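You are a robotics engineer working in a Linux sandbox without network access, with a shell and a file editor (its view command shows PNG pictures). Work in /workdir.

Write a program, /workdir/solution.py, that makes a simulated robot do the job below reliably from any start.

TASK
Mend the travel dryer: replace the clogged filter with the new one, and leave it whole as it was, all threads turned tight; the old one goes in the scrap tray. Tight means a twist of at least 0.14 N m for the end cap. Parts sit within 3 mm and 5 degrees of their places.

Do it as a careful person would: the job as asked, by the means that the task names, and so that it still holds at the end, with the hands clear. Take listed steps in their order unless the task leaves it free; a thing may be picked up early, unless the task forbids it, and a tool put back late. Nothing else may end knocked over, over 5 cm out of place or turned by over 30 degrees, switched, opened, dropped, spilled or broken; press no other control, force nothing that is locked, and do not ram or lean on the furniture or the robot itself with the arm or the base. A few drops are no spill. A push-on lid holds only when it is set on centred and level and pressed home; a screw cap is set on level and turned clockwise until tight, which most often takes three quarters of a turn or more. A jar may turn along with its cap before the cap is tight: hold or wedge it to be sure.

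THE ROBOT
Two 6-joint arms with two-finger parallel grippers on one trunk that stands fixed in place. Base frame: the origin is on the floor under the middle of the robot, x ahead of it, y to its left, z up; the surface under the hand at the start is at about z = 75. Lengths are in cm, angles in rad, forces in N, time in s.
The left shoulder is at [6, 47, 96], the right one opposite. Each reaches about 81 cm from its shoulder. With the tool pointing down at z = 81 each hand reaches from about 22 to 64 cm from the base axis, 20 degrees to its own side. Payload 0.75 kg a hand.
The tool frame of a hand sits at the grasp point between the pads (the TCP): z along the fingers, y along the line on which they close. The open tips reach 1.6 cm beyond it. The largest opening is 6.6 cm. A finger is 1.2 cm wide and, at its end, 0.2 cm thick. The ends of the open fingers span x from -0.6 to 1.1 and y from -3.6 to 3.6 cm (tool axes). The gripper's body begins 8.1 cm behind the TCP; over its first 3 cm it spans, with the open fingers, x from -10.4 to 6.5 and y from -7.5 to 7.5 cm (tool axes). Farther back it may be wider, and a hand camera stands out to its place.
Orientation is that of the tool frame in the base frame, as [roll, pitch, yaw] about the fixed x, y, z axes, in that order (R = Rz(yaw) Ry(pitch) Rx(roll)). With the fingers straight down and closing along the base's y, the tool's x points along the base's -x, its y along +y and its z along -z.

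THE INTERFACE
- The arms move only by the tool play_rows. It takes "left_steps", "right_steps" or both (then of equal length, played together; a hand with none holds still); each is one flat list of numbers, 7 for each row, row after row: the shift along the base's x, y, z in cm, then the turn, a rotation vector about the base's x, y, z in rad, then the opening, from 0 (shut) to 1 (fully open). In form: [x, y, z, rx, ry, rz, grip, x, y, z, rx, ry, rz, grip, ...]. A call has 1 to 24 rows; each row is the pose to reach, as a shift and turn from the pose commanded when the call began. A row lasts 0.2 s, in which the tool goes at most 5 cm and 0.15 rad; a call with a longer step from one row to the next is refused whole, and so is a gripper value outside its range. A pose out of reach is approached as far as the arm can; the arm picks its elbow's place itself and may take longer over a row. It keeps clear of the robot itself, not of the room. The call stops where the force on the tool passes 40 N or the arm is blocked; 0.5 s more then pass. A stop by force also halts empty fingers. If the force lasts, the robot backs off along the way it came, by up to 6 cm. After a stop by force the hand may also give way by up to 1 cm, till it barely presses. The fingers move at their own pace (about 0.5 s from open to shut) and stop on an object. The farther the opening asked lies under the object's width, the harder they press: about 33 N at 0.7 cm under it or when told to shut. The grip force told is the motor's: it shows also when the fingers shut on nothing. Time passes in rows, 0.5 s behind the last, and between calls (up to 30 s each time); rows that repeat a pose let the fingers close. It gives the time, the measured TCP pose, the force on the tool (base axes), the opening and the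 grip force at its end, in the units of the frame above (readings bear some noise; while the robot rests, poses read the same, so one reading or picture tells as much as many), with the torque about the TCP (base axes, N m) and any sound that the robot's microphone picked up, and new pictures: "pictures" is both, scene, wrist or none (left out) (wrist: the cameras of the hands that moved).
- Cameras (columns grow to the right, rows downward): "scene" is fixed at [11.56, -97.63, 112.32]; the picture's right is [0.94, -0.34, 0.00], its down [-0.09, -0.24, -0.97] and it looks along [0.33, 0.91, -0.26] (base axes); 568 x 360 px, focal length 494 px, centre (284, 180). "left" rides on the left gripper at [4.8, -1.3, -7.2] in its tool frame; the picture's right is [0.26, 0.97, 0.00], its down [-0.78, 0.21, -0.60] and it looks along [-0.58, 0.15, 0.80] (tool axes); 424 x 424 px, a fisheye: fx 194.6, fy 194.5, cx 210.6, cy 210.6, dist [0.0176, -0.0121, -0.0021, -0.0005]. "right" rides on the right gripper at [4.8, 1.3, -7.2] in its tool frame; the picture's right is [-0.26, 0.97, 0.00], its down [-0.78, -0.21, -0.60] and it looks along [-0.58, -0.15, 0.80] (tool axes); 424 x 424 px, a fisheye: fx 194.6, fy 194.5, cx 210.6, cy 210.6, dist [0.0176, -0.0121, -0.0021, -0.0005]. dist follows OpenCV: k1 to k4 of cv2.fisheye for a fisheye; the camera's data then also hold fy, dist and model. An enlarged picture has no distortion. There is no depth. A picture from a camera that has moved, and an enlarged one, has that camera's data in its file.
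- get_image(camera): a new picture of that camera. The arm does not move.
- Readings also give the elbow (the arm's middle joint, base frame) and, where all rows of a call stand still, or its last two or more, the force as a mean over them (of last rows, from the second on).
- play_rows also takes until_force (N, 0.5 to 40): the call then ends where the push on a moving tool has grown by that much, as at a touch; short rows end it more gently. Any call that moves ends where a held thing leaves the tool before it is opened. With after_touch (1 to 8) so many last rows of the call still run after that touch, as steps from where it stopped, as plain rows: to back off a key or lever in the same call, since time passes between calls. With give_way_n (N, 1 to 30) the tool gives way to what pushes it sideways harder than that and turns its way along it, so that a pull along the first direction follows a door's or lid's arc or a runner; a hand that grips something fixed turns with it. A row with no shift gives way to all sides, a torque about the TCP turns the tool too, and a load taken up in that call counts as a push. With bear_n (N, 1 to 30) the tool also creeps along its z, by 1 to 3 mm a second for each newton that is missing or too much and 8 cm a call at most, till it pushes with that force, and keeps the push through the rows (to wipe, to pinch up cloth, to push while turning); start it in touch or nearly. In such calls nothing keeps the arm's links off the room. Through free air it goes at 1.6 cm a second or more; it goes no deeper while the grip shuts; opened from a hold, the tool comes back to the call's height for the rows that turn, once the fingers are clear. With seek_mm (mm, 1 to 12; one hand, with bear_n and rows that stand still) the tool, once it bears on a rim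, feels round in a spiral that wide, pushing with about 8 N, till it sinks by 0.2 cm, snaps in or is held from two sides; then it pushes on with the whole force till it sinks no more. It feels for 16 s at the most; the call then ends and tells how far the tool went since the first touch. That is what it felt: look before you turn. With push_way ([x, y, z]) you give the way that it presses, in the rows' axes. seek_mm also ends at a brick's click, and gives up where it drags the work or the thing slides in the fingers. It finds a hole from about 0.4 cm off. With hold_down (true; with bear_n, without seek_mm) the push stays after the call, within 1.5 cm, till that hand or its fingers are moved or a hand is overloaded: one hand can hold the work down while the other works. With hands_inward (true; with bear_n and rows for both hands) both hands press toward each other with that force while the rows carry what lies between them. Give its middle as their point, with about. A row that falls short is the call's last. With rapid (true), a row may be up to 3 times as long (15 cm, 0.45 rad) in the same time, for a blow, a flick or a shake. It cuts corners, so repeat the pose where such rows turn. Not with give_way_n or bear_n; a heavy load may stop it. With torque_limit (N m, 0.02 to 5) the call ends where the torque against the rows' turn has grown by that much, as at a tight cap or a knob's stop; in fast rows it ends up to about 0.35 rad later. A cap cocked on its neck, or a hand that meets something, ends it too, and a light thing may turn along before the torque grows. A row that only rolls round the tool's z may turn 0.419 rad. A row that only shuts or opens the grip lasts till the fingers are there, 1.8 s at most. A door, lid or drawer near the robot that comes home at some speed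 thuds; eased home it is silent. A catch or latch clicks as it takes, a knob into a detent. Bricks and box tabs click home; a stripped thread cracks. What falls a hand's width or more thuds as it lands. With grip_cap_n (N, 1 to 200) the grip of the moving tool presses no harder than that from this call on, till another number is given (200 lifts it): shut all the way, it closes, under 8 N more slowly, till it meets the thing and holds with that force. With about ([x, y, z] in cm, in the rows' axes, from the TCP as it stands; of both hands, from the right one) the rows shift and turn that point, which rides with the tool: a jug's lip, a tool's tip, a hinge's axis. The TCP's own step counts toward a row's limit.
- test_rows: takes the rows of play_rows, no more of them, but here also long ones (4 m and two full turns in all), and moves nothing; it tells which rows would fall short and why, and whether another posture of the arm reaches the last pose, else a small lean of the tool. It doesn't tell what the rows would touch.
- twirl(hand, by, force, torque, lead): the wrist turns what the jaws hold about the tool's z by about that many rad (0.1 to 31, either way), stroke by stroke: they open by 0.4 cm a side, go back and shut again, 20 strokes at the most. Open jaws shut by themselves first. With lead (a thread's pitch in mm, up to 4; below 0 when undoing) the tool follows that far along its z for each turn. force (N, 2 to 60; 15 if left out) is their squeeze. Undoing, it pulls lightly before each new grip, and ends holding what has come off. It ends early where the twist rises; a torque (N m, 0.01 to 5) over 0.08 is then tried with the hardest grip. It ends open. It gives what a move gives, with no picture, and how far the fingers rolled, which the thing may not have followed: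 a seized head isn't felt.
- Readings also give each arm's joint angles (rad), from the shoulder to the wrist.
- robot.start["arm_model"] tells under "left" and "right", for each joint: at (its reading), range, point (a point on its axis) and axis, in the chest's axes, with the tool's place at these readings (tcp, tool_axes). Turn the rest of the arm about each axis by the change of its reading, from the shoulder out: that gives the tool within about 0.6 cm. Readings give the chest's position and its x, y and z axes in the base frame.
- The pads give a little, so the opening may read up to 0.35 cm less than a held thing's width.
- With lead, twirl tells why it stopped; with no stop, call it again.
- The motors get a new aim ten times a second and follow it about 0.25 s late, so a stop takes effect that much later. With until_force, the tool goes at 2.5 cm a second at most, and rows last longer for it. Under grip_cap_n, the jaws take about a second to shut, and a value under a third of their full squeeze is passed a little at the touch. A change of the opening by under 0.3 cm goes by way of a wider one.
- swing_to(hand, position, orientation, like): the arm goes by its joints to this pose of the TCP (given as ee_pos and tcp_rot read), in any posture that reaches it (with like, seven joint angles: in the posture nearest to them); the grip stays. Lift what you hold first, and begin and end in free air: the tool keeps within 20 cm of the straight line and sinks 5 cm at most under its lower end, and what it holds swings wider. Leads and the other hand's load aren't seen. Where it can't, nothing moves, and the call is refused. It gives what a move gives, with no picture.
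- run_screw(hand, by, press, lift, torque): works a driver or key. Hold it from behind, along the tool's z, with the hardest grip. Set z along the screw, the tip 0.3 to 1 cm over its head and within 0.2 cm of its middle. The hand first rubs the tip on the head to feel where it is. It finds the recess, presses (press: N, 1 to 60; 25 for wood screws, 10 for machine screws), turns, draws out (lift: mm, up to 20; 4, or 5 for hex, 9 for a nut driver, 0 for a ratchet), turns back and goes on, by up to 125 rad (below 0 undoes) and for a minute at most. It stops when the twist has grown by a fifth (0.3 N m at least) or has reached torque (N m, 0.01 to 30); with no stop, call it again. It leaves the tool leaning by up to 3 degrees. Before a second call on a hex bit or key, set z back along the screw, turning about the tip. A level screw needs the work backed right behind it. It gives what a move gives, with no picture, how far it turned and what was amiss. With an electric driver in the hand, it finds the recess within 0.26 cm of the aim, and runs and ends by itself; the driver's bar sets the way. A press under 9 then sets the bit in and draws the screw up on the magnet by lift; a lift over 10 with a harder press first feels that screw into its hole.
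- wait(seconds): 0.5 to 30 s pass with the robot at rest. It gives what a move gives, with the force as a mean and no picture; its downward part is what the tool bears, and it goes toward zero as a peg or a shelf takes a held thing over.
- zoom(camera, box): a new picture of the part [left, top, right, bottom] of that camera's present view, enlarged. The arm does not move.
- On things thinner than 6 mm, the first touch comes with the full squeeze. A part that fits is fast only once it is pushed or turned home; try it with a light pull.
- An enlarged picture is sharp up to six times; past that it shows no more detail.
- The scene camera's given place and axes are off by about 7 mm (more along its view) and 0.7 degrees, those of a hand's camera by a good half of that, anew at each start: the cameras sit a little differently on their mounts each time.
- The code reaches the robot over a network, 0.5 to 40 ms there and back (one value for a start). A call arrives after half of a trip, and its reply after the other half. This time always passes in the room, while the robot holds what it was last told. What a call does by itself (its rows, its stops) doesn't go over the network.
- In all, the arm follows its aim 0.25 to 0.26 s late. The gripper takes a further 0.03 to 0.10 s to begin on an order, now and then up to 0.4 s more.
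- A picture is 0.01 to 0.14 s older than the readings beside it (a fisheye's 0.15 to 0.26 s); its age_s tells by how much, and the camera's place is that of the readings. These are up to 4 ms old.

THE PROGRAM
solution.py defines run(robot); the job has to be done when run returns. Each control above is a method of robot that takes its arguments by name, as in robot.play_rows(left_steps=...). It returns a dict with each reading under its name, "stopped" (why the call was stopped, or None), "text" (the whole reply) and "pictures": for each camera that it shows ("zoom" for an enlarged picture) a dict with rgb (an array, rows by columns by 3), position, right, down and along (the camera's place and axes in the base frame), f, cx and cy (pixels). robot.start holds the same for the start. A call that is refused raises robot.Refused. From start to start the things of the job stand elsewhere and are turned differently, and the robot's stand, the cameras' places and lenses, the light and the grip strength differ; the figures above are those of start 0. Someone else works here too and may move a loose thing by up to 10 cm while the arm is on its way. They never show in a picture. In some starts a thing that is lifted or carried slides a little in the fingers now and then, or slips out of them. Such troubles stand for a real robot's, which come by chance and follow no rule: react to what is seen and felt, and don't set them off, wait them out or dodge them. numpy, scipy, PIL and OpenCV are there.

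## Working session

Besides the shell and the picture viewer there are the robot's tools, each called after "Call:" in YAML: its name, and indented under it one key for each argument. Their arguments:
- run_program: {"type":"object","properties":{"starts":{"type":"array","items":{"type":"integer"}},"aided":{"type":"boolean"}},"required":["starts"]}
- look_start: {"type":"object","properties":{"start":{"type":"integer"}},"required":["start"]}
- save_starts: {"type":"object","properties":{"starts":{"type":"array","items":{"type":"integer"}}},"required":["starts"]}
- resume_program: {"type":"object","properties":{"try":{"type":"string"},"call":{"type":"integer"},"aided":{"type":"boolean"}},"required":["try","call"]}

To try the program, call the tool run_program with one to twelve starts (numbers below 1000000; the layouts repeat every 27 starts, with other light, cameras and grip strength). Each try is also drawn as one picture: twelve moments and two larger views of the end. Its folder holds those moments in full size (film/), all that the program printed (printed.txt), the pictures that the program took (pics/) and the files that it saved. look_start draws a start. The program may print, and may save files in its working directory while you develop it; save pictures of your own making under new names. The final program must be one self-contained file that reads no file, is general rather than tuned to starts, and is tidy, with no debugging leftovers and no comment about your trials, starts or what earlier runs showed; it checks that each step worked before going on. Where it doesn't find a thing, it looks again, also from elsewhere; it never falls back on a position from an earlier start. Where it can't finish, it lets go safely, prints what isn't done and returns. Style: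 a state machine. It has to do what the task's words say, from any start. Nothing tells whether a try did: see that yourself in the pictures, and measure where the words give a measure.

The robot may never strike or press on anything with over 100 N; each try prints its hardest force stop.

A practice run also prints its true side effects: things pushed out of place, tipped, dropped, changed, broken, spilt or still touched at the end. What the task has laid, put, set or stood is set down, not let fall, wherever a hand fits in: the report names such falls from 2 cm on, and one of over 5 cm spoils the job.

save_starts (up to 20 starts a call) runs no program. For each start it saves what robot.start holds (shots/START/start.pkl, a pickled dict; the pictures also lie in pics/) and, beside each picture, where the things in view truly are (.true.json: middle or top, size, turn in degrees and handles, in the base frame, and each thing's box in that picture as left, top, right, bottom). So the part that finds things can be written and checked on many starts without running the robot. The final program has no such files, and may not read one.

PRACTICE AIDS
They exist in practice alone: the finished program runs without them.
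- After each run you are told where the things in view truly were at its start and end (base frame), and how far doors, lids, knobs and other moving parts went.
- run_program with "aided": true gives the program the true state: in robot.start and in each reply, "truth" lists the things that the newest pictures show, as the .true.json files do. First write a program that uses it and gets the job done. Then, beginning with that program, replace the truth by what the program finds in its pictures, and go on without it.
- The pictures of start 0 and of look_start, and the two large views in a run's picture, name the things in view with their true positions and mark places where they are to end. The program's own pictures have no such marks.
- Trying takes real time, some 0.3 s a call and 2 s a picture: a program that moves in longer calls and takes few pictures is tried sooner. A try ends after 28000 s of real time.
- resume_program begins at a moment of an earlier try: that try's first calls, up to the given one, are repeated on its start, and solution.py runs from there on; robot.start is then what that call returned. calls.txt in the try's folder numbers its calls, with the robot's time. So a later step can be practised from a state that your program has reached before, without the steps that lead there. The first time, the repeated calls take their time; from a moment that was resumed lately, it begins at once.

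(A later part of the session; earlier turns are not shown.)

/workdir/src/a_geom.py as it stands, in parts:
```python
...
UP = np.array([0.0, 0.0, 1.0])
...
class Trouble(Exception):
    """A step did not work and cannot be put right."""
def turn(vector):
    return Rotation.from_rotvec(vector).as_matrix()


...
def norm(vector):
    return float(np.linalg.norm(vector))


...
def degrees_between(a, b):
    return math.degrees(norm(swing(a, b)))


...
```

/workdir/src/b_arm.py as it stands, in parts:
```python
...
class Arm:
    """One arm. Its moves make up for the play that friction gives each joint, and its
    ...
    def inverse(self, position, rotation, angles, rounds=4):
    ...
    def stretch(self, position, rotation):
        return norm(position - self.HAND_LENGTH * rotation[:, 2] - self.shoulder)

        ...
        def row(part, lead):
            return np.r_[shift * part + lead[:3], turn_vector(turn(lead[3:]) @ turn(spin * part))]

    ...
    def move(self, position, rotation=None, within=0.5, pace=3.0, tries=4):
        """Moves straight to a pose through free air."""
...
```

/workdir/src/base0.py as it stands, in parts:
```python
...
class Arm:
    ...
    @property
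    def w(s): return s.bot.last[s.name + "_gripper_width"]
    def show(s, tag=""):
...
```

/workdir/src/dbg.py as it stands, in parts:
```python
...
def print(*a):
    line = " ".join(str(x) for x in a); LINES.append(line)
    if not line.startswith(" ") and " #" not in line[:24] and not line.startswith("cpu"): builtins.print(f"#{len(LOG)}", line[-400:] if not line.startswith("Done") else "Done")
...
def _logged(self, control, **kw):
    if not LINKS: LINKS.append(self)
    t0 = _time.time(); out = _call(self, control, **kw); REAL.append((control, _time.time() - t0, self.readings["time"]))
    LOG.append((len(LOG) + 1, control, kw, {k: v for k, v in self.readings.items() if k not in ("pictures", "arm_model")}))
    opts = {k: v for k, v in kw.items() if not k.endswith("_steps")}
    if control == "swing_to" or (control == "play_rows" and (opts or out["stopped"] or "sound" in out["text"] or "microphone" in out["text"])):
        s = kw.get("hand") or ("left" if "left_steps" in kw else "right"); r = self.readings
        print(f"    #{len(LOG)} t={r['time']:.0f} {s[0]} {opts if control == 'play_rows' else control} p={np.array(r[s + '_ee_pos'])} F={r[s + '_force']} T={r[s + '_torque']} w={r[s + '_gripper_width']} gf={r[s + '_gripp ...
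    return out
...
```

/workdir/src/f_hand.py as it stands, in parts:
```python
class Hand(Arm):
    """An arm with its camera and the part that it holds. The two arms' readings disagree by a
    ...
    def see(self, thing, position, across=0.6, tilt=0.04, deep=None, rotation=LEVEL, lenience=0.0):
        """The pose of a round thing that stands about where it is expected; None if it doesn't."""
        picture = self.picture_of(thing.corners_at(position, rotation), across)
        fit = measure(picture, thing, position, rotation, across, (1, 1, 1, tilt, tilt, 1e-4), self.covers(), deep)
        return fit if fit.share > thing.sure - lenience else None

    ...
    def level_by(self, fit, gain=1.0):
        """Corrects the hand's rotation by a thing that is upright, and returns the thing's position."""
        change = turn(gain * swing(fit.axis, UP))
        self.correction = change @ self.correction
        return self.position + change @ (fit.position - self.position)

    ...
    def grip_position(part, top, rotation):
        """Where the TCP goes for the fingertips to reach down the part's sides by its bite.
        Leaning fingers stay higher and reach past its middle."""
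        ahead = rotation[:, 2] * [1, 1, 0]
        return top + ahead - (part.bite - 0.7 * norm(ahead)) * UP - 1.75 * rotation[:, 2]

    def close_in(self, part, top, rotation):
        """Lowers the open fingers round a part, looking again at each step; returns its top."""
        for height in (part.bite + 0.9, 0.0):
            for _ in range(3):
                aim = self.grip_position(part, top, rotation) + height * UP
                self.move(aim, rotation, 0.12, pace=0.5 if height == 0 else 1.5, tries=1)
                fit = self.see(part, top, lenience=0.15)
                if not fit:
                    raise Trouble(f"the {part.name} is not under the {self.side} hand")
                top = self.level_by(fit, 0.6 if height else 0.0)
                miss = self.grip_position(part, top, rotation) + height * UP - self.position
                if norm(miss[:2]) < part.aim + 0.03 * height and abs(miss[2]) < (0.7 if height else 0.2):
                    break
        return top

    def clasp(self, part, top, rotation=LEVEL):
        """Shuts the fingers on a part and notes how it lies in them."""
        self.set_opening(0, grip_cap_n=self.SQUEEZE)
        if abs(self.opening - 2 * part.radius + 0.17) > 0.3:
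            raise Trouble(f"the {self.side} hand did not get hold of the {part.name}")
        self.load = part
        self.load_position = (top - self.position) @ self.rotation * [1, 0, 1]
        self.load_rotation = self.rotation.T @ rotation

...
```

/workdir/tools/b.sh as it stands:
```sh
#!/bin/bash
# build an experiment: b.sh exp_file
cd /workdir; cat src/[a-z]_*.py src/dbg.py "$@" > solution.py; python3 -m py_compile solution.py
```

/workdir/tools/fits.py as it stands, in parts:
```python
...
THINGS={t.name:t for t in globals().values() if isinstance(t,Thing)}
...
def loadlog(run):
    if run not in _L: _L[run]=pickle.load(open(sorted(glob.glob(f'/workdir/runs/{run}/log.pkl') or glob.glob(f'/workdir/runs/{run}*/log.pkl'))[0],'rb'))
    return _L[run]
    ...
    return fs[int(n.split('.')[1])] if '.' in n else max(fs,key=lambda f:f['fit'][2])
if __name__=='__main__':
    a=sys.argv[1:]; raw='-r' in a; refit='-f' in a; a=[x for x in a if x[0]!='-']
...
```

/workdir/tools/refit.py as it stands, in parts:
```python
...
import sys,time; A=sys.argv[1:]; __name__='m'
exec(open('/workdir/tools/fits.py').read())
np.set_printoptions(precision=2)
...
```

View /workdir/runs/052_start411219/film.png

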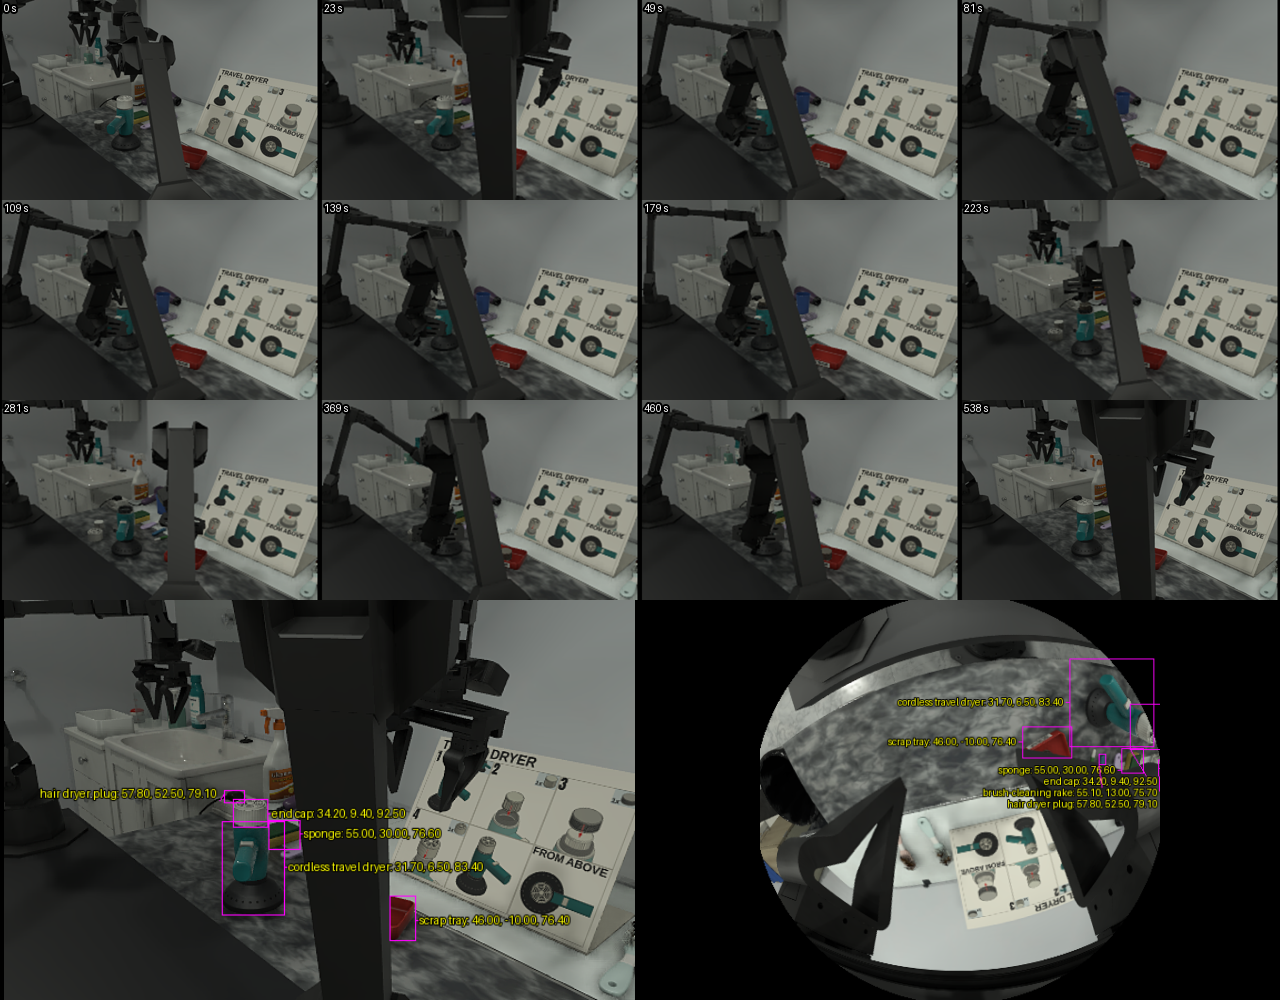

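```bash
cd /workdir; cat > tools/clasps.py <<'EOF'
exec(open('/workdir/tools/fits.py').read().split("if __name__")[0])
import os, collections
runs=sorted(os.path.basename(d) for p in sys.argv[1].split(',') for d in glob.glob(f'/workdir/runs/{p}_*'))
res=collections.defaultdict(list)
for run in runs:
    L=loadlog(run); byn=collections.defaultdict(list)
    for f in L['fits']: byn[f['n']].append(f)
    for n,c,kw,r in L['log']:
        if kw.get('grip_cap_n')==32 and byn.get(n-1):
            s='left' if 'left_steps' in kw else 'right'; f=byn[n-1][-1]; part=THINGS[f['thing']]
            eye=L['states'][-1][2][s][2]; rot=f['axes']@eye.T; pos=np.array(L['log'][n-2][3][s+'_ee_pos'])
            miss=Hand.grip_position(part,f['fit'][0],rot)-pos
            k=n-2
            while k>0 and byn.get(k-1) and byn[k-1][-1]['args'][2]==0.6 and byn[k-1][-1]['args'][3][3]==0.04: k-=2
            res[(s,part.name,'table' if f['fit'][0][2]<80 else 'dryer')].append((norm(miss[:2]),miss[2],(n-k)//2,degrees_between(rot[:,2],-UP),run.replace('_start','s'),n,r[s+'_gripper_width']))
for k,v in sorted(res.items()):
    a=np.array([x[:4] for x in v]); print(k,len(v),'xy 50/90/max',np.percentile(a[:,0],[50,90,100]).round(2),'too low (+)',np.percentile(a[:,1],[0,5,50,95,100]).round(2),'looks',np.bincount(a[:,2].astype(int)))
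    bad=[x for x in v if x[0]>0.33 or abs(x[1])>0.27]
    if bad: print('      ',' '.join(f"{x[4]}:{x[5]}(xy{x[0]:.2f} z{x[1]:+.2f} lean{x[3]:.0f} w{x[6]})" for x in bad))
EOF
python tools/clasps.py 036,041,050,051,052
```

```text
('left', 'end cap', 'dryer') 200 xy 50/90/max [0.09 0.13 0.27] too low (+) [-0.2  -0.17  0.02  0.18  0.33] looks [  0   0  30 100  52  15   3]
       050s614393:69(xy0.09 z+0.33 lean0 w5.7)
('left', 'end cap', 'table') 38 xy 50/90/max [0.06 0.12 0.2 ] too low (+) [-0.17 -0.08 -0.01  0.07  0.08] looks [ 0  0 15 13  9  1]
('left', 'filter in the neck', 'dryer') 1 xy 50/90/max [0.08 0.08 0.08] too low (+) [0.02 0.02 0.02 0.02 0.02] looks [0 1]
('left', 'mesh cage', 'dryer') 39 xy 50/90/max [0.12 0.17 0.26] too low (+) [-0.19 -0.17 -0.01  0.17  0.28] looks [ 0  0 23 11  4  1]
       050s394959:106(xy0.16 z+0.28 lean0 w4.7)
('left', 'mesh cage', 'table') 37 xy 50/90/max [0.12 0.2  0.31] too low (+) [-0.17 -0.13  0.03  0.13  0.16] looks [ 0  0 27  4  6]
('left', 'new filter', 'table') 38 xy 50/90/max [0.1  0.17 0.33] too low (+) [-0.15 -0.12 -0.    0.14  0.29] looks [ 0  0 18 13  6  0  1]
       041s6440:163(xy0.33 z+0.10 lean40 w4.06) 052s815951:169(xy0.15 z+0.29 lean0 w4.03)
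('right', 'filter in the neck', 'dryer') 42 xy 50/90/max [0.11 0.38 0.51] too low (+) [-0.2  -0.17  0.01  0.32  0.47] looks [ 0  0 18 12  8  3  1]
       041s183591:123(xy0.35 z-0.03 lean20 w4.04) 041s407501:123(xy0.39 z+0.10 lean40 w4.03) 041s473974:125(xy0.41 z+0.23 lean40 w4.02) 041s47731:262(xy0.39 z+0.17 lean31 w4.05) 041s564400:126(xy0.29 z+0.32 lean32 w0.0) 041s564400:160(xy0.51 z-0.03 lean40 w4.02) 041s56828:128(xy0.51 z-0.02 lean40 w4.03) 041s6440:122(xy0.34 z+0.19 lean20 w4.05) 052s216613:140(xy0.26 z+0.47 lean31 w5.04) 052s411219:130(xy0.03 z+0.40 lean40 w0.0)
```

```bash
cd /workdir; cat > /tmp/play.py <<'EOF'
exec(open('/workdir/tools/fits.py').read().split("if __name__")[0])
import os, collections
class FakeLink: pass
def study(run, side, lo=0, hi=9999, show=False):
    L=loadlog(run); link=FakeLink(); link.readings=dict(L['start']); arm=Arm(link,side); out=[]; prev=dict(L['start']); last=np.zeros(6)
    for n,c,kw,r in L['log']:
        if c=='play_rows' and side+'_steps' in kw:
            rows=np.array(kw[side+'_steps']).reshape(-1,7); link.readings=prev
            q0=arm.inverse(arm.position,arm.rotation,arm.angles); p0,R0=arm.position,arm.rotation
            ik=lambda row: arm.inverse(p0+row[:3],turn(row[3:6])@R0,q0,8)-q0
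            if np.abs(rows[:,:6]).max()>0 and set(kw)=={side+'_steps'} and len(rows)>=4:
                want,lead=ik(rows[-1]),ik(rows[-2])-ik(rows[-1]); link.readings=r
                got=arm.inverse(arm.position,arm.rotation,q0+want,8)-q0
                if norm(rows[-1][:3])<3.2 and norm(rows[-1][3:6])<0.1 and lo<=n<=hi:
                    out.append((want,got,lead,last,arm.stretch(p0,R0),arm.position-p0-rows[-1][:3]))
                    if show: print(n,'want',(want[:3]*1e3).round(1),'got',(got[:3]*1e3).round(1),'err',((got-want)[:3]*1e3).round(1),'lead',(lead[:3]*1e3).round(1),'last',(last[:3]*1e3).round(1),'xyz err',out[-1][5].round(2))
                last=lead
        prev=r
    return out
if __name__=='__main__':
    for run,lo,hi in (('052_start411219',121,131),('052_start216613',131,141),('052_start216613',163,171),('041_start564400',115,127),('041_start56828',115,129)):
        print(run); study(run,'right',lo,hi,True)
    runs=sorted(os.path.basename(d) for p in ('041','050','052') for d in glob.glob(f'/workdir/runs/{p}_*'))
    for side in ('left','right'):
        D=[o for run in runs for o in study(run,side)]
        want,got,lead,last=(np.array([o[k] for o in D]) for k in range(4))
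        for j in range(3):
            over=(got-want)[:,j]*np.sign(want[:,j])*1e3; rev=want[:,j]*last[:,j]<0; size=np.abs(want[:,j])*1e3
            for name,m in (('same',~rev),('rev',rev)):
                print(side,'joint',j,name,*[f"| {a}-{b}: n={(m&(size>=a)&(size<b)).sum()} {np.percentile(over[m&(size>=a)&(size<b)],[10,50,90]).round(1)}" for a,b in ((1,4),(4,12),(12,200)) if (m&(size>=a)&(size<b)).sum()>4])
EOF
python /tmp/play.py
```

```text
052_start411219
122 want [ 9.2 42.3  3.4] got [ 6.7 35.9 16.4] err [-2.5 -6.4 13.1] lead [3.5 9.  4.7] last [ 3.5  8.8 -5.4] xyz err [ 0.16 -0.21 -0.02]
124 want [ 2.5 16.8 39.3] got [ 3.8  7.3 47.5] err [ 1.3 -9.5  8.2] lead [3.5 9.  4.7] last [3.5 9.  4.7] xyz err [-0.11 -0.04  0.34]
126 want [ -1.4   9.2 -10.1] got [-0.2 17.1 -9.5] err [1.2 8.  0.6] lead [-3.5  8.8 -5.3] last [3.5 9.  4.7] xyz err [-0.13  0.09 -0.52]
128 want [-1.1 -8.2  2.4] got [-0.2 -4.9 10.5] err [0.9 3.3 8.1] lead [-3.5 -8.6  5. ] last [-3.5  8.8 -5.3] xyz err [-0.01  0.01 -0.42]
052_start216613
132 want [ 18.4  80.5 -90. ] got [ 22.6  85.6 -91.9] err [ 4.1  5.1 -2. ] lead [ 3.5  8.8 -5.4] last [ 3.5  8.8 -5.4] xyz err [-0.07  0.1  -0.24]
134 want [-4.3 -1.7 69.6] got [-0.5  1.5 76.5] err [3.8 3.3 6.9] lead [-3.5 -5.9  5.1] last [ 3.5  8.8 -5.4] xyz err [-0.41  0.08 -0.48]
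136 want [-3.8 -2.4 -8.5] got [ -5.8  -1.9 -18.1] err [-2.1  0.5 -9.5] lead [-3.5 -8.4 -5.7] last [-3.5 -5.9  5.1] xyz err [0.19 0.14 0.38]
138 want [ 2.5 -2.  12.1] got [-0.2  0.6 21.7] err [-2.7  2.7  9.7] lead [ 3.5 -8.6  5. ] last [-3.5 -8.4 -5.7] xyz err [ 0.18 -0.16 -0.49]
052_start216613
164 want [11.5 22.6 47.1] got [13.1 10.1 54.6] err [  1.6 -12.5   7.5] lead [3.5 8.9 4.8] last [ 3.5  8.8 -5.4] xyz err [-0.07 -0.01  0.61]
166 want [-0.6 27.1 37. ] got [-1.1 25.2 40.7] err [-0.5 -2.   3.7] lead [-2.   8.9  4.8] last [3.5 8.9 4.8] xyz err [-0.23 -0.05 -0.09]
168 want [ 0.3  1.3 -2.6] got [ 0.2  1.5 -0.6] err [-0.1  0.1  2. ] lead [ 1.1  8.7 -5.3] last [-2.   8.9  4.8] xyz err [ 0.03 -0.02 -0.06]
041_start564400
122 want [ 16.9  52.6 -41.2] got [ 16.8  45.5 -31.5] err [-0.1 -7.2  9.7] lead [ 3.5  8.8 -5.4] last [ 3.5  8.8 -5.4] xyz err [-0.03 -0.08  0.13]
124 want [ 1.  11.1 56.1] got [ 1.1 14.2 61.9] err [0.1 3.2 5.8] lead [3.5 9.  4.7] last [ 3.5  8.8 -5.4] xyz err [ 0.04  0.06 -0.33]
041_start56828
120 want [15.9 -9.3 91.6] got [ 16.   -1.2 103.9] err [ 0.1  8.1 12.3] lead [ 3.5 -8.6  5.1] last [ 3.5  8.8 -5.4] xyz err [-0.06  0.02 -0.87]
122 want [  0.3  -3.6 -18. ] got [  0.1  -1.2 -38.4] err [ -0.2   2.4 -20.4] lead [ 1.1 -8.5 -5.6] last [ 3.5 -8.6  5.1] xyz err [0.08 0.15 0.54]
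124 want [ 0.5 10.1 70. ] got [ 0.1 -1.  91.3] err [ -0.4 -11.   21.3] lead [1.8 8.9 4.8] last [ 1.1 -8.5 -5.6] xyz err [-0.13 -0.26 -0.06]
126 want [  0.5  12.1 -25.2] got [  0.8   5.6 -20.1] err [ 0.3 -6.5  5.2] lead [ 1.7  8.8 -5.3] last [1.8 8.9 4.8] xyz err [ 0.11 -0.19  0.18]
left joint 0 same | 1-4: n=310 [-2.1 -0.1  2.7] | 4-12: n=140 [-4.5 -0.6  2.4] | 12-200: n=63 [-4.1  0.1  3.1]
left joint 0 rev | 1-4: n=210 [-2.7 -1.3  1.1] | 4-12: n=108 [-3.7 -1.   2.2] | 12-200: n=39 [-2.8  0.2  3.1]
left joint 1 same | 1-4: n=135 [-2.7 -0.5  3.2] | 4-12: n=330 [-5.4 -0.7  3.7] | 12-200: n=347 [-5.4  0.2  9.3]
left joint 1 rev | 1-4: n=83 [-3.4 -1.5  1.3] | 4-12: n=127 [-8.8 -5.1 -0.1] | 12-200: n=271 [-16.6  -7.2   9.9]
left joint 2 same | 1-4: n=92 [-2.4  1.8  7.2] | 4-12: n=173 [-4.7  1.2  7.2] | 12-200: n=411 [-2.9  2.7  8.9]
left joint 2 rev | 1-4: n=80 [-3.9 -1.5  4.7] | 4-12: n=214 [-7.5 -3.   2.6] | 12-200: n=359 [-10.7  -3.4   6.7]
right joint 0 same | 1-4: n=80 [-1.7  0.6  3. ] | 4-12: n=50 [-1.6  1.1  4.6] | 12-200: n=13 [-2.7 -0.3  3.2]
right joint 0 rev | 1-4: n=57 [-2.8 -1.5  1.9] | 4-12: n=39 [-3.2  2.3  5.4]
right joint 1 same | 1-4: n=34 [-2.6 -1.   2.2] | 4-12: n=73 [-7.9 -1.8  3.1] | 12-200: n=73 [-7.8  0.5  5.1]
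right joint 1 rev | 1-4: n=20 [-3.3 -1.4  0.9] | 4-12: n=64 [-10.5  -6.8  -2. ] | 12-200: n=60 [-21.7 -10.8  -2.3]
right joint 2 same | 1-4: n=24 [-1.8  0.3  3.2] | 4-12: n=73 [-4.1  1.   5.6] | 12-200: n=102 [-2.3  3.4 12.2]
right joint 2 rev | 1-4: n=30 [-3.2 -1.1  1.6] | 4-12: n=35 [-8.8 -5.3  2.1] | 12-200: n=49 [-4.7  5.5 16.8]
```

```bash
cd /workdir; python - <<'EOF'
def rep(s,a,b):
    assert s.count(a)==1,a
    return s.replace(a,b)
p='src/f_hand.py'; s=open(p).read()
s=rep(s,"(part.bite - 0.7 * norm(ahead))","(part.bite - 0.95 * norm(ahead))")
a=s.index('    def close_in'); b=s.index('    def clasp')
s=s[:a]+'''    def close_in(self, part, top, rotation):
        """Centres the open fingers over a part and then round it, looking again at each step; returns its top."""
        height = part.bite + 0.9
        for step in range(14):
            aim = self.grip_position(part, top, rotation) + height * UP
            self.move(aim, rotation, 0.12, pace=1.5 if height else 0.5, tries=1)
            fit = self.see(part, top, lenience=0.15)
            if not fit:
                raise Trouble(f"the {part.name} is not under the {self.side} hand")
            top = self.level_by(fit, 0.6 if height else 0.0)
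            miss = self.grip_position(part, top, rotation) + height * UP - self.position
            centred = norm(miss[:2]) < part.aim + 0.03 * max(height, step - 1)
            if not height and centred and abs(miss[2]) < 0.2:
                return top
            if centred and abs(miss[2]) < 0.7 or step == 2:
                height = 0.0
        raise Trouble(f"the {self.side} hand does not come to rest round the {part.name}")

'''+s[b:]
open(p,'w').write(s)
EOF
tools/b.sh; awk 'length > 120 {print FILENAME": "FNR}' src/[a-z]_*.py; python tools/knocks.py 051 052; python tools/digest.py 052 | grep twist | cut -c1-230; grep -n "see end cap\|Trouble" runs/052_start331658/debug.txt | grep -B3 -A6 Trouble | cut -c1-140
```

```text
15 tries
052_start179647 twist [-0.03, 0.16, 0.31, 0.33, 0.33, 0.36, 0.35, 0.48] offs 14 takes 5 holds 2 Fmax 12 loadfail 0 cpu 74 calls 288 []
052_start216613 twist [0.18, 0.33, 0.47] offs 18 takes 5 holds 2 Fmax 19 loadfail 0 cpu 128 calls 332 []
052_start331658 twist [-0.08, 0.38, 0.58] offs 13 takes 5 holds 3 Fmax 17 loadfail 0 cpu 125 calls 322 []
052_start389836 twist [0.02, 0.22, 0.28, 0.49] offs 9 takes 5 holds 2 Fmax 12 loadfail 0 cpu 81 calls 282 []
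052_start40729 twist [-0.08, 0.28, 0.6] offs 11 takes 5 holds 2 Fmax 14 loadfail 0 cpu 67 calls 275 []
052_start411219 twist [-0.03, 0.29, 0.68] offs 10 takes 5 holds 2 Fmax 14 loadfail 0 cpu 80 calls 316 []
052_start515469 twist [-0.07, 0.35, 0.37, 0.77] offs 11 takes 5 holds 2 Fmax 16 loadfail 0 cpu 85 calls 276 []
052_start527166 twist [-0.04, 0.2, 0.33, 0.44] offs 16 takes 5 holds 2 Fmax 13 loadfail 0 cpu 88 calls 287 []
052_start591401 twist [0.22, 0.3, 0.34, 0.31, 0.31, 0.35, 0.36, 0.35, 0.36, 0.4, 0.37, 0.39, 0.33, 0.33, 0.03, 0.32, 0.33, 0.35, 0.35, 0.34, 0.6] offs 11 takes 6 holds 2 Fmax 16 loadfail 0 cpu 87 calls 325 []
052_start739112 twist [0.04, 0.24, 0.24, 0.3, 0.3, 0.31, 0.34, 0.36, 0.32, 0.33, 0.34, 0.37, 0.32, 0.35, 0.0, 0.29, 0.32, 0.32, 0.35, 0.32, 0.52] offs 9 takes 6 holds 2 Fmax 15 loadfail 0 cpu 76 calls 292 []
052_start815951 twist [0.01, 0.31, 0.37, 0.39, 0.36, 0.36, 0.33, 0.37, 0.34, 0.37, 0.4, 0.64] offs 12 takes 5 holds 2 Fmax 12 loadfail 0 cpu 90 calls 290 []
052_start987324 twist [-0.06, 0.36, 0.4, 0.36, 0.83] offs 12 takes 5 holds 2 Fmax 15 loadfail 0 cpu 89 calls 291 []
70:  #82 see end cap: [35.91 35.78 82.68] d=[ 0.03 -0.01 -0.28] tilt=[1.3 0.4] share=0.90 
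210:  #221 see end cap: [36.04 35.35 78.03] d=[ 0.32  0.08 -0.33] tilt=[1.1 0.3] share=0.85 
212:  #223 see end cap: [36.18 34.74 78.47] d=[ 0.02 -0.65  0.45] tilt=[-0.  -0.5] share=0.04 
213:Trouble: the end cap is not under the left hand
230:  #243 see end cap: [38.76 36.03 78.46] d=[0.23 0.2  0.44] tilt=[0.2 1.6] share=0.02 
231:  #244 see end cap: [36.17 35.46 77.78] d=[ 0.44 -0.28 -0.25] tilt=[ 0.9 -1.1] share=0.02 
232:  #245 see end cap: [32.91 37.81 78.17] d=[-0.44 -0.03  0.14] tilt=[-0.3  0. ] share=0.00 
235:  #248 see end cap: [37.76 28.49 77.85] d=[ 0.14 -0.29 -0.55] tilt=[1.3 0.8] share=0.93 
237:  #251 see end cap: [39.26 29.13 77.96] d=[ 0.39  0.13 -0.44] tilt=[1.1 0.3] share=0.90 
240:  #254 see end cap: [39.34 29.22 78.01] d=[0.13 0.06 0.01] tilt=[-0.1  0.2] share=0.90 
```

```bash
cd /workdir; ls; ls src tools; wc -l src/*.py solution.py; cat tools/b.sh
```

```text
__pycache__
pics
plan.txt
runs
shots
solution.py
src
start0
tools
src:
a_geom.py
b_arm.py
base0.py
c_vision.py
d_things.py
dbg.py
drops.py
e_eye.py
exp1.py
exp10.py
exp11.py
exp12.py
exp13.py
exp14.py
exp15.py
exp2.py
exp3.py
exp4.py
exp5.py
exp6.py
exp7.py
exp8.py
exp9.py
expc.py
f_hand.py
g_bench.py
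h_moves.py
i_job.py

tools:
b.sh
calls.py
capfit0.py
clasps.py
dev.py
digest.py
dryertest.py
fitfinger.py
fits.py
kin.py
knocks.py
layouts.py
lifts.py
mont.py
moved.py
pics.sh
refit.py
robust.py
seats.py
slides.py
sub.py
vis0.py
    70 src/a_geom.py
   169 src/b_arm.py
    65 src/base0.py
   259 src/c_vision.py
   220 src/d_things.py
   116 src/dbg.py
    45 src/drops.py
    63 src/e_eye.py
    28 src/exp1.py
    25 src/exp10.py
     3 src/exp11.py
    17 src/exp12.py
    13 src/exp13.py
    22 src/exp14.py
     5 src/exp15.py
    23 src/exp2.py
    15 src/exp3.py
    10 src/exp4.py
    14 src/exp5.py
    32 src/exp6.py
    27 src/exp7.py
    18 src/exp8.py
    18 src/exp9.py
    51 src/expc.py
   179 src/f_hand.py
   181 src/g_bench.py
   286 src/h_moves.py
   212 src/i_job.py
  1755 solution.py
  3941 total
#!/bin/bash
# build an experiment: b.sh exp_file
cd /workdir; cat src/[a-z]_*.py src/dbg.py "$@" > solution.py; python3 -m py_compile solution.py
```

```bash
cd /workdir; cat src/a_geom.py src/b_arm.py src/f_hand.py
```

```text
import copy
import math

import cv2
import numpy as np
from scipy.spatial.transform import Rotation

UP = np.array([0.0, 0.0, 1.0])
TOOL_DOWN = np.diag([-1.0, 1.0, -1.0])
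LEVEL = np.eye(3)
FULL_OPENING = 6.62
TABLE = 75.0


class Trouble(Exception):
    """A step did not work and cannot be put right."""


def turn(vector):
    return Rotation.from_rotvec(vector).as_matrix()


def turn_vector(matrix):
    return Rotation.from_matrix(matrix).as_rotvec()


def norm(vector):
    return float(np.linalg.norm(vector))


def unit(vectors):
    return vectors / (np.linalg.norm(vectors, axis=-1, keepdims=True) + 1e-12)


def swing(a, b):
    """Rotation vector of the shortest turn from direction a to direction b."""
    across = np.cross(unit(a), unit(b))
    return unit(across) * math.atan2(norm(across), float(unit(a) @ unit(b)))


def degrees_between(a, b):
    return math.degrees(norm(swing(a, b)))


def heading(angle):
    return np.array([math.cos(angle), math.sin(angle), 0.0])


def bearing(vector):
    return math.atan2(vector[1], vector[0])


def at_height(point, height):
    return np.array([point[0], point[1], height])


def apart(a, b):
    """Distance as seen from above."""
    return norm(np.subtract(a[:2], b[:2]))


def pointing(yaw, lean=0.0):
    """A tool that points down and leans out toward yaw, with its camera behind it."""
    return turn(UP * yaw) @ turn([0, -lean, 0]) @ TOOL_DOWN


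def wrap(angle):
    return (angle + math.pi) % (2 * math.pi) - math.pi


class Link:
    """The connection to the robot, with its newest readings."""

    def __init__(self, robot):
        self.robot = robot
        self.readings = dict(robot.start)

    def call(self, control, **arguments):
        try:
            reply = getattr(self.robot, control)(**arguments)
        except self.robot.Refused as refusal:
            raise Trouble(f"the robot refused a call: {refusal}") from refusal
        self.readings.update(reply)
        return reply


class Arm:
    """One arm. Its moves make up for the play that friction gives each joint, and its
    rotation is the read one times a correction that is learnt from upright things."""

    JOINTS = [0, 1, 3, 4, 5, 6]
    PLAY = np.array([3.5, 8.7, 5.2, 0.6, 0.0, 3.7]) * 1e-3
    HAND_LENGTH = 20.0
    WRIST_REACH = 58.0

    def __init__(self, link, side):
        self.link, self.side = link, side
        model = link.readings["arm_model"][side]
        chest = np.array(link.readings["chest position"])
        chest_axes = np.array(link.readings["chest axes"]).T
        self.zero = np.array(model["at"])[self.JOINTS]
        self.limits = np.array(model["range"])[self.JOINTS]
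        self.points = chest + np.array(model["point"])[self.JOINTS] @ chest_axes.T
        self.axes = unit(np.array(model["axis"])[self.JOINTS] @ chest_axes.T)
        self.tcp = chest + chest_axes @ model["tcp"]
        self.tool_axes = turn(turn_vector(chest_axes @ np.array(model["tool_axes"]).T))
        self.shoulder = self.points[1]
        self.correction = LEVEL
        self.grip = 1.0

    def reading(self, name):
        return np.array(self.link.readings[f"{self.side}_{name}"], float)

    @property
    def position(self):
        return self.reading("ee_pos")

    @property
    def rotation(self):
        return self.correction @ Rotation.from_euler("xyz", self.reading("tcp_rot")).as_matrix()

    @property
    def angles(self):
        return self.reading("joint angles")[self.JOINTS]

    @property
    def opening(self):
        return float(self.reading("gripper_width"))

    def forward(self, angles):
        """Position, rotation and Jacobian of the tool at these joint angles."""
        rotation, shift, axes, points = LEVEL, np.zeros(3), [], []
        for axis, point, joint in zip(self.axes, self.points, turn(self.axes * (angles - self.zero)[:, None])):
            axes.append(rotation @ axis)
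            points.append(rotation @ point + shift)
            shift = shift + rotation @ (point - joint @ point)
            rotation = rotation @ joint
        position = rotation @ self.tcp + shift
        jacobian = np.vstack([np.cross(axes, position - points).T, self.correction @ np.transpose(axes)])
        return position, self.correction @ rotation @ self.tool_axes, jacobian

    def inverse(self, position, rotation, angles, rounds=4):
        weight = np.array([0.03, 0.03, 0.03, 1, 1, 1])
        for _ in range(rounds):
            here, turned, jacobian = self.forward(angles)
            error = np.r_[position - here, turn_vector(rotation @ turned.T)] * weight
            jacobian = jacobian * weight[:, None]
            step = np.linalg.solve(jacobian.T @ jacobian + 1e-4 * np.eye(6), jacobian.T @ error)
            angles = angles + step / max(1.0, abs(step).max() / 0.4)
        return angles

    def posture(self, position, rotation, wrist=(0.0, 1.2)):
        """Joint angles for a pose, sought from these two wrist angles; None if out of reach."""
        if self.stretch(position, rotation) > self.WRIST_REACH + 1.0:
            return None
        swivel = bearing(position - self.shoulder) - bearing(self.tcp - self.shoulder)
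        seed = np.array([self.zero[0] + swivel * self.axes[0, 2], 0.4, 1.6, *wrist, 0.0])
        turned = self.forward(seed)[1]
        seed[5] = turn_vector(rotation @ turned.T) @ self.forward(seed)[2][3:, 5]
        angles = self.inverse(position, rotation, seed, 25)
        angles[[3, 5]] = wrap(angles[[3, 5]])
        allowed = (angles > self.limits[:, 0] + 0.08).all() and (angles < self.limits[:, 1] - 0.08).all()
        return angles if allowed and norm(self.forward(angles)[0] - position) < 0.2 else None

    def stretch(self, position, rotation):
        return norm(position - self.HAND_LENGTH * rotation[:, 2] - self.shoulder)

    def strain(self, position, rotation):
        """Zero at an easy pose; it grows out of reach, and where the wrist is so straight that it must whirl."""
        angles = self.posture(position, rotation)
        beyond = max(0.0, self.stretch(position, rotation) - self.WRIST_REACH)
        return beyond + (1.5 if angles is None else 5 * max(0.0, 0.45 - abs(angles[4])))

    def eased(self, position, rotation):
        """The rotation, leaning outward as far as the arm needs to reach the position."""
        step = turn(0.04 * unit(np.cross(position - self.shoulder, UP)))
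        for _ in range(20):
            if self.stretch(position, rotation) > self.WRIST_REACH:
                rotation = step @ rotation
        return rotation

    def play(self, rows, **options):
        flat = [float(value) for row in rows for value in (*row[:3], *(row[3:] @ self.correction), self.grip)]
        return self.link.call("play_rows", **{self.side + "_steps": flat}, **options)

    def stand(self, count, **options):
        return self.play(np.zeros((count, 6)), **options)

    def glide(self, position, rotation, pace=3.0, spin_pace=0.1, settle=3, **options):
        """One straight move; it ends with each joint in the middle of its play."""
        start, turned = self.position, self.rotation
        shift, spin = position - start, turn_vector(rotation @ turned.T)
        count = min(20, max(1, math.ceil(norm(shift) / pace), math.ceil(norm(spin) / spin_pace)))
        share = min(1.0, 3.8 * count / (norm(shift) + 1e-9), 1.1 * spin_pace * count / (norm(spin) + 1e-9))
        angles, slack, rows = self.inverse(start, turned, self.angles), np.zeros(6), []

        def row(part, lead):
            return np.r_[shift * part + lead[:3], turn_vector(turn(lead[3:]) @ turn(spin * part))]

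        for part in np.arange(1, count + 1) * share / count:
            ahead = self.inverse(start + shift * part, turn(spin * part) @ turned, angles, 3)
            slack = np.clip(slack + (ahead - angles) * self.PLAY / 1e-3, -self.PLAY, self.PLAY)
            angles = ahead
            rows.append(row(part, self.forward(ahead)[2] @ slack))
        return self.play(rows + [rows[-1]] * settle + [row(share, np.zeros(6))], **options)

    def off(self, position, rotation):
        """How far the tool is from a pose, in cm; a degree counts as a millimetre."""
        return max(norm(position - self.position), 0.1 * math.degrees(norm(turn_vector(rotation @ self.rotation.T))))

    def move(self, position, rotation=None, within=0.5, pace=3.0, tries=4):
        """Moves straight to a pose through free air."""
        rotation = self.rotation if rotation is None else rotation
        for _ in range(tries):
            if self.off(position, rotation) < within:
                break
            if self.glide(position, rotation, pace, settle=3 if within < 1 else 1)["stopped"]:
                break
        if self.off(position, rotation) > within + 1.2:
            raise Trouble(f"the {self.side} hand did not get to {np.round(position)}")

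    def roll_to(self, angle):
        """Rolls the tool about its own axis till the last joint stands at this angle."""
        axis, way = self.forward(self.angles)[2][3:, 5], angle - self.angles[5]
        count = math.ceil(abs(way) / 0.38)
        if count:
            self.play([np.r_[0, 0, 0, axis * way * part / count] for part in range(1, count + 1)])

    def swing_to(self, position, rotation, angles):
        """Goes to a pose by the joints, into the posture that these angles give."""
        orientation = Rotation.from_matrix(self.correction.T @ rotation).as_euler("xyz")
        self.link.call("swing_to", hand=self.side, position=position.tolist(), orientation=orientation.tolist(),
                       like=np.insert(angles, 2, 0.0).tolist())

    def set_opening(self, opening, **options):
        self.grip = float(np.clip(opening / FULL_OPENING, 0, 1))
        return self.stand(3, **options)


class Hand(Arm):
    """An arm with its camera and the part that it holds. The two arms' readings disagree by a
    centimetre or more, so each hand keeps its own idea of where the dryer's neck is."""

    SQUEEZE = 32
    BALLS = np.array([[0, 3.6, 0.9, 0.8], [-0.3, 4.2, -1.8, 1.5], [-0.5, 4.8, -5.3, 2.2], [0, 5.3, -9.8, 2.3],
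                      [0, 1.8, -9.8, 2.5], [-8.2, 0.8, -10.2, 2.2], [-4.5, 0, -11.5, 2.0], [4.8, 1.3, -8.2, 1.7],
                      [0, 0, -14.5, 3.0], [0, 0, -19.0, 3.5]])
    BALLS = np.vstack([BALLS, BALLS * [1, -1, 1, 1]])

    def __init__(self, link, side):
        super().__init__(link, side)
        self.eye = Eye(link, self)
        self.outward = np.array([0.0, math.copysign(1.0, self.shoulder[1]), 0.0])
        self.rest_position = np.array([30.0, 0.0, 107.0]) + 32 * self.outward
        self.load, self.load_position, self.load_rotation = None, None, None
        self.neck = None

    def play(self, rows, **options):
        reply = super().play(rows, **options)
        if self.load and self.opening < 2 * self.load.radius - 1.0:
            part, self.load = self.load, None
            raise Trouble(f"the {part.name} slipped out of the {self.side} hand")
        return reply

    def balls(self, position, rotation):
        """Middles and radii of balls that fill the hand and its load at this pose."""
        balls = self.BALLS
        if self.load:
            middle = self.load_position - self.load_rotation[:, 2] * self.load.height / 2
            balls = np.vstack([balls, [*middle, self.load.radius]])
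        return position + balls[:, :3] @ rotation.T, balls[:, 3]

    def load_pose(self):
        return self.position + self.rotation @ self.load_position, self.rotation @ self.load_rotation

    def load_foot(self):
        top, rotation = self.load_pose()
        return top - self.load.height * rotation[:, 2]

    def covers(self):
        """The bodies that stand in the camera's way."""
        bodies = [self.position + corners @ self.rotation.T for corners in finger_shapes(self.opening)]
        return bodies + [self.load.corners_at(*self.load_pose())] if self.load else bodies

    @property
    def camera(self):
        return self.position + self.rotation @ self.eye.place

    def picture_of(self, corners, across):
        return self.eye.look_at(corners, 4 + across * self.eye.lens.focal[0] / norm(corners.mean(0) - self.camera))

    def see(self, thing, position, across=0.6, tilt=0.04, deep=None, rotation=LEVEL, lenience=0.0):
        """The pose of a round thing that stands about where it is expected; None if it doesn't."""
        picture = self.picture_of(thing.corners_at(position, rotation), across)
        fit = measure(picture, thing, position, rotation, across, (1, 1, 1, tilt, tilt, 1e-4), self.covers(), deep)
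        return fit if fit.share > thing.sure - lenience else None

    def see_dryer(self, neck, yaw, across):
        """The pose of the dryer near this one; None if it isn't there."""
        picture, fits = self.picture_of(DRYER.corners_at(neck, turn(UP * yaw)), across), []
        for by in (0, -0.15, 0.15, -0.33, 0.33):
            fit = measure(picture, DRYER, neck + 5 * (heading(yaw) - heading(yaw + by)), turn(UP * (yaw + by)),
                          across, (1.5, 1.5, 1.5, 0.05, 0.05, 0.15), self.covers())
            handle, barrel, collar = (fit.shares.get(group, 0) for group in range(3))
            if fit.share > DRYER.sure and handle > 0.4 and barrel + collar > 0.6:
                fits.append(fit)
            if len(fits) >= 2:
                break
        return max(fits, key=lambda fit: fit.merit, default=None)

    def see_askew(self, thing, middle, deep):
        """The pose of a round thing that leans: its rim alone first tells which way."""
        ring = Ring("rim", thing.circle, 0)
        picture, trust = self.picture_of(ring.corners_at(middle), 1.0), (1, 1, 1, 0.15, 0.15, 1e-4)
        fit = max((measure(picture, ring, middle, turn(0.3 * heading(way)), 1.0, trust, self.covers(), deep)
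                   for way in np.radians(np.arange(0, 360, 45))), key=lambda fit: fit.merit)
        fit = fit.share > 0.7 and fit.lean > 6 and self.see(thing, fit.position, 0.3, 0.08, 0.6, fit.rotation)
        return fit if fit and fit.share > 0.75 else None

    def see_circle(self, thing, middle, askew=False):
        """Looks closely whether a circle at a thing's level is that thing, standing upright or,
        if that is allowed, askew; returns its pose if so. From afar some of its rims merge."""
        distance = norm(middle - self.camera)
        deep = 0.5 + 0.05 * distance
        fit = self.see(thing, middle, 0.45, 0.08, deep, lenience=0.12 if distance > 22 else 0.0)
        if askew and not (fit and fit.share > 0.75):
            fit = self.see_askew(thing, middle + 0.6 * UP, deep) or fit
        return fit if fit and fit.lean < (30 if askew else 12) and abs(fit.position[2] - middle[2]) < deep else None

    def find(self, thing, position, extent, picture=None, askew=False):
        """The pose of a round thing within `extent` of a point; None if it isn't there."""
        for middle, clearness in find_circles(picture or self.eye.look(), position, extent, thing.circle, 3):
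            fit = clearness > 0.25 and self.see_circle(thing, middle, askew)
            if fit:
                return fit
        return None

    def level_by(self, fit, gain=1.0):
        """Corrects the hand's rotation by a thing that is upright, and returns the thing's position."""
        change = turn(gain * swing(fit.axis, UP))
        self.correction = change @ self.correction
        return self.position + change @ (fit.position - self.position)

    def upright(self):
        """The nearest rotation with the fingers straight down."""
        return turn(swing(-self.rotation[:, 2], UP)) @ self.rotation

    @staticmethod
    def grip_position(part, top, rotation):
        """Where the TCP goes for the fingertips to reach down the part's sides by its bite.
        Leaning fingers stay higher and reach past its middle."""
        ahead = rotation[:, 2] * [1, 1, 0]
        return top + ahead - (part.bite - 0.95 * norm(ahead)) * UP - 1.75 * rotation[:, 2]

    def close_in(self, part, top, rotation):
        """Centres the open fingers over a part and then round it, looking again at each step; returns its top."""
        height = part.bite + 0.9
        for step in range(14):
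            aim = self.grip_position(part, top, rotation) + height * UP
            self.move(aim, rotation, 0.12, pace=1.5 if height else 0.5, tries=1)
            fit = self.see(part, top, lenience=0.15)
            if not fit:
                raise Trouble(f"the {part.name} is not under the {self.side} hand")
            top = self.level_by(fit, 0.6 if height else 0.0)
            miss = self.grip_position(part, top, rotation) + height * UP - self.position
            centred = norm(miss[:2]) < part.aim + 0.03 * max(height, step - 1)
            if not height and centred and abs(miss[2]) < 0.2:
                return top
            if centred and abs(miss[2]) < 0.7 or step == 2:
                height = 0.0
        raise Trouble(f"the {self.side} hand does not come to rest round the {part.name}")

    def clasp(self, part, top, rotation=LEVEL):
        """Shuts the fingers on a part and notes how it lies in them."""
        self.set_opening(0, grip_cap_n=self.SQUEEZE)
        if abs(self.opening - 2 * part.radius + 0.17) > 0.3:
            raise Trouble(f"the {self.side} hand did not get hold of the {part.name}")
        self.load = part
        self.load_position = (top - self.position) @ self.rotation * [1, 0, 1]
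        self.load_rotation = self.rotation.T @ rotation

    def check_load(self, picture=None, showing=None):
        """Looks how the part lies in the fingers now: it may have slid or tipped between them."""
        part, (position, rotation), fits = showing or self.load, self.load_pose(), []
        picture = picture or self.picture_of(part.corners_at(position, rotation), 1.2)
        for slide, tip, across in ((0, 0, 0.5), (0.6, 0, 1.4), (0.4, 0.25, 1.2), (0.4, -0.25, 1.2)):
            fits.append(measure(picture, part, position - slide * UP, turn(tip * self.rotation[:, 1]) @ rotation,
                                across, (1, 1, 1, 0.15, 0.15, 1e-4), self.covers()[:2]))
            if fits[-1].share > 0.75:
                break
        fit = max(fits, key=lambda fit: fit.merit)
        if fit.share < part.sure:
            return False
        self.load_position = (fit.position - self.position) @ self.rotation
        self.load_rotation = self.rotation.T @ fit.rotation
        return True

    def load_is_home(self):
        """Whether the load is down in its place on the dryer."""
        top = self.load_pose()[0]
        return apart(top, self.neck) < 1.0 and top[2] - self.neck[2] < self.load.seat + 0.85

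    def pose_for_load(self, foot, rotation):
        """The tool's pose, near this rotation, at which its load stands upright on a point."""
        rotation = turn(swing(rotation @ self.load_rotation[:, 2], UP)) @ rotation
        return foot + self.load.height * UP - rotation @ self.load_position, rotation

    def bear_down(self, force, rows=10):
        return self.stand(rows, bear_n=force, push_way=[0, 0, -1])

    def let_go(self):
        """Opens the fingers and lifts them clear of what they held."""
        part, self.load = self.load, None
        self.set_opening(2 * part.radius + 1.8)
        self.glide(self.position + (part.bite + 1.2) * UP, self.rotation, pace=0.8)
        self.grip = 1.0
```

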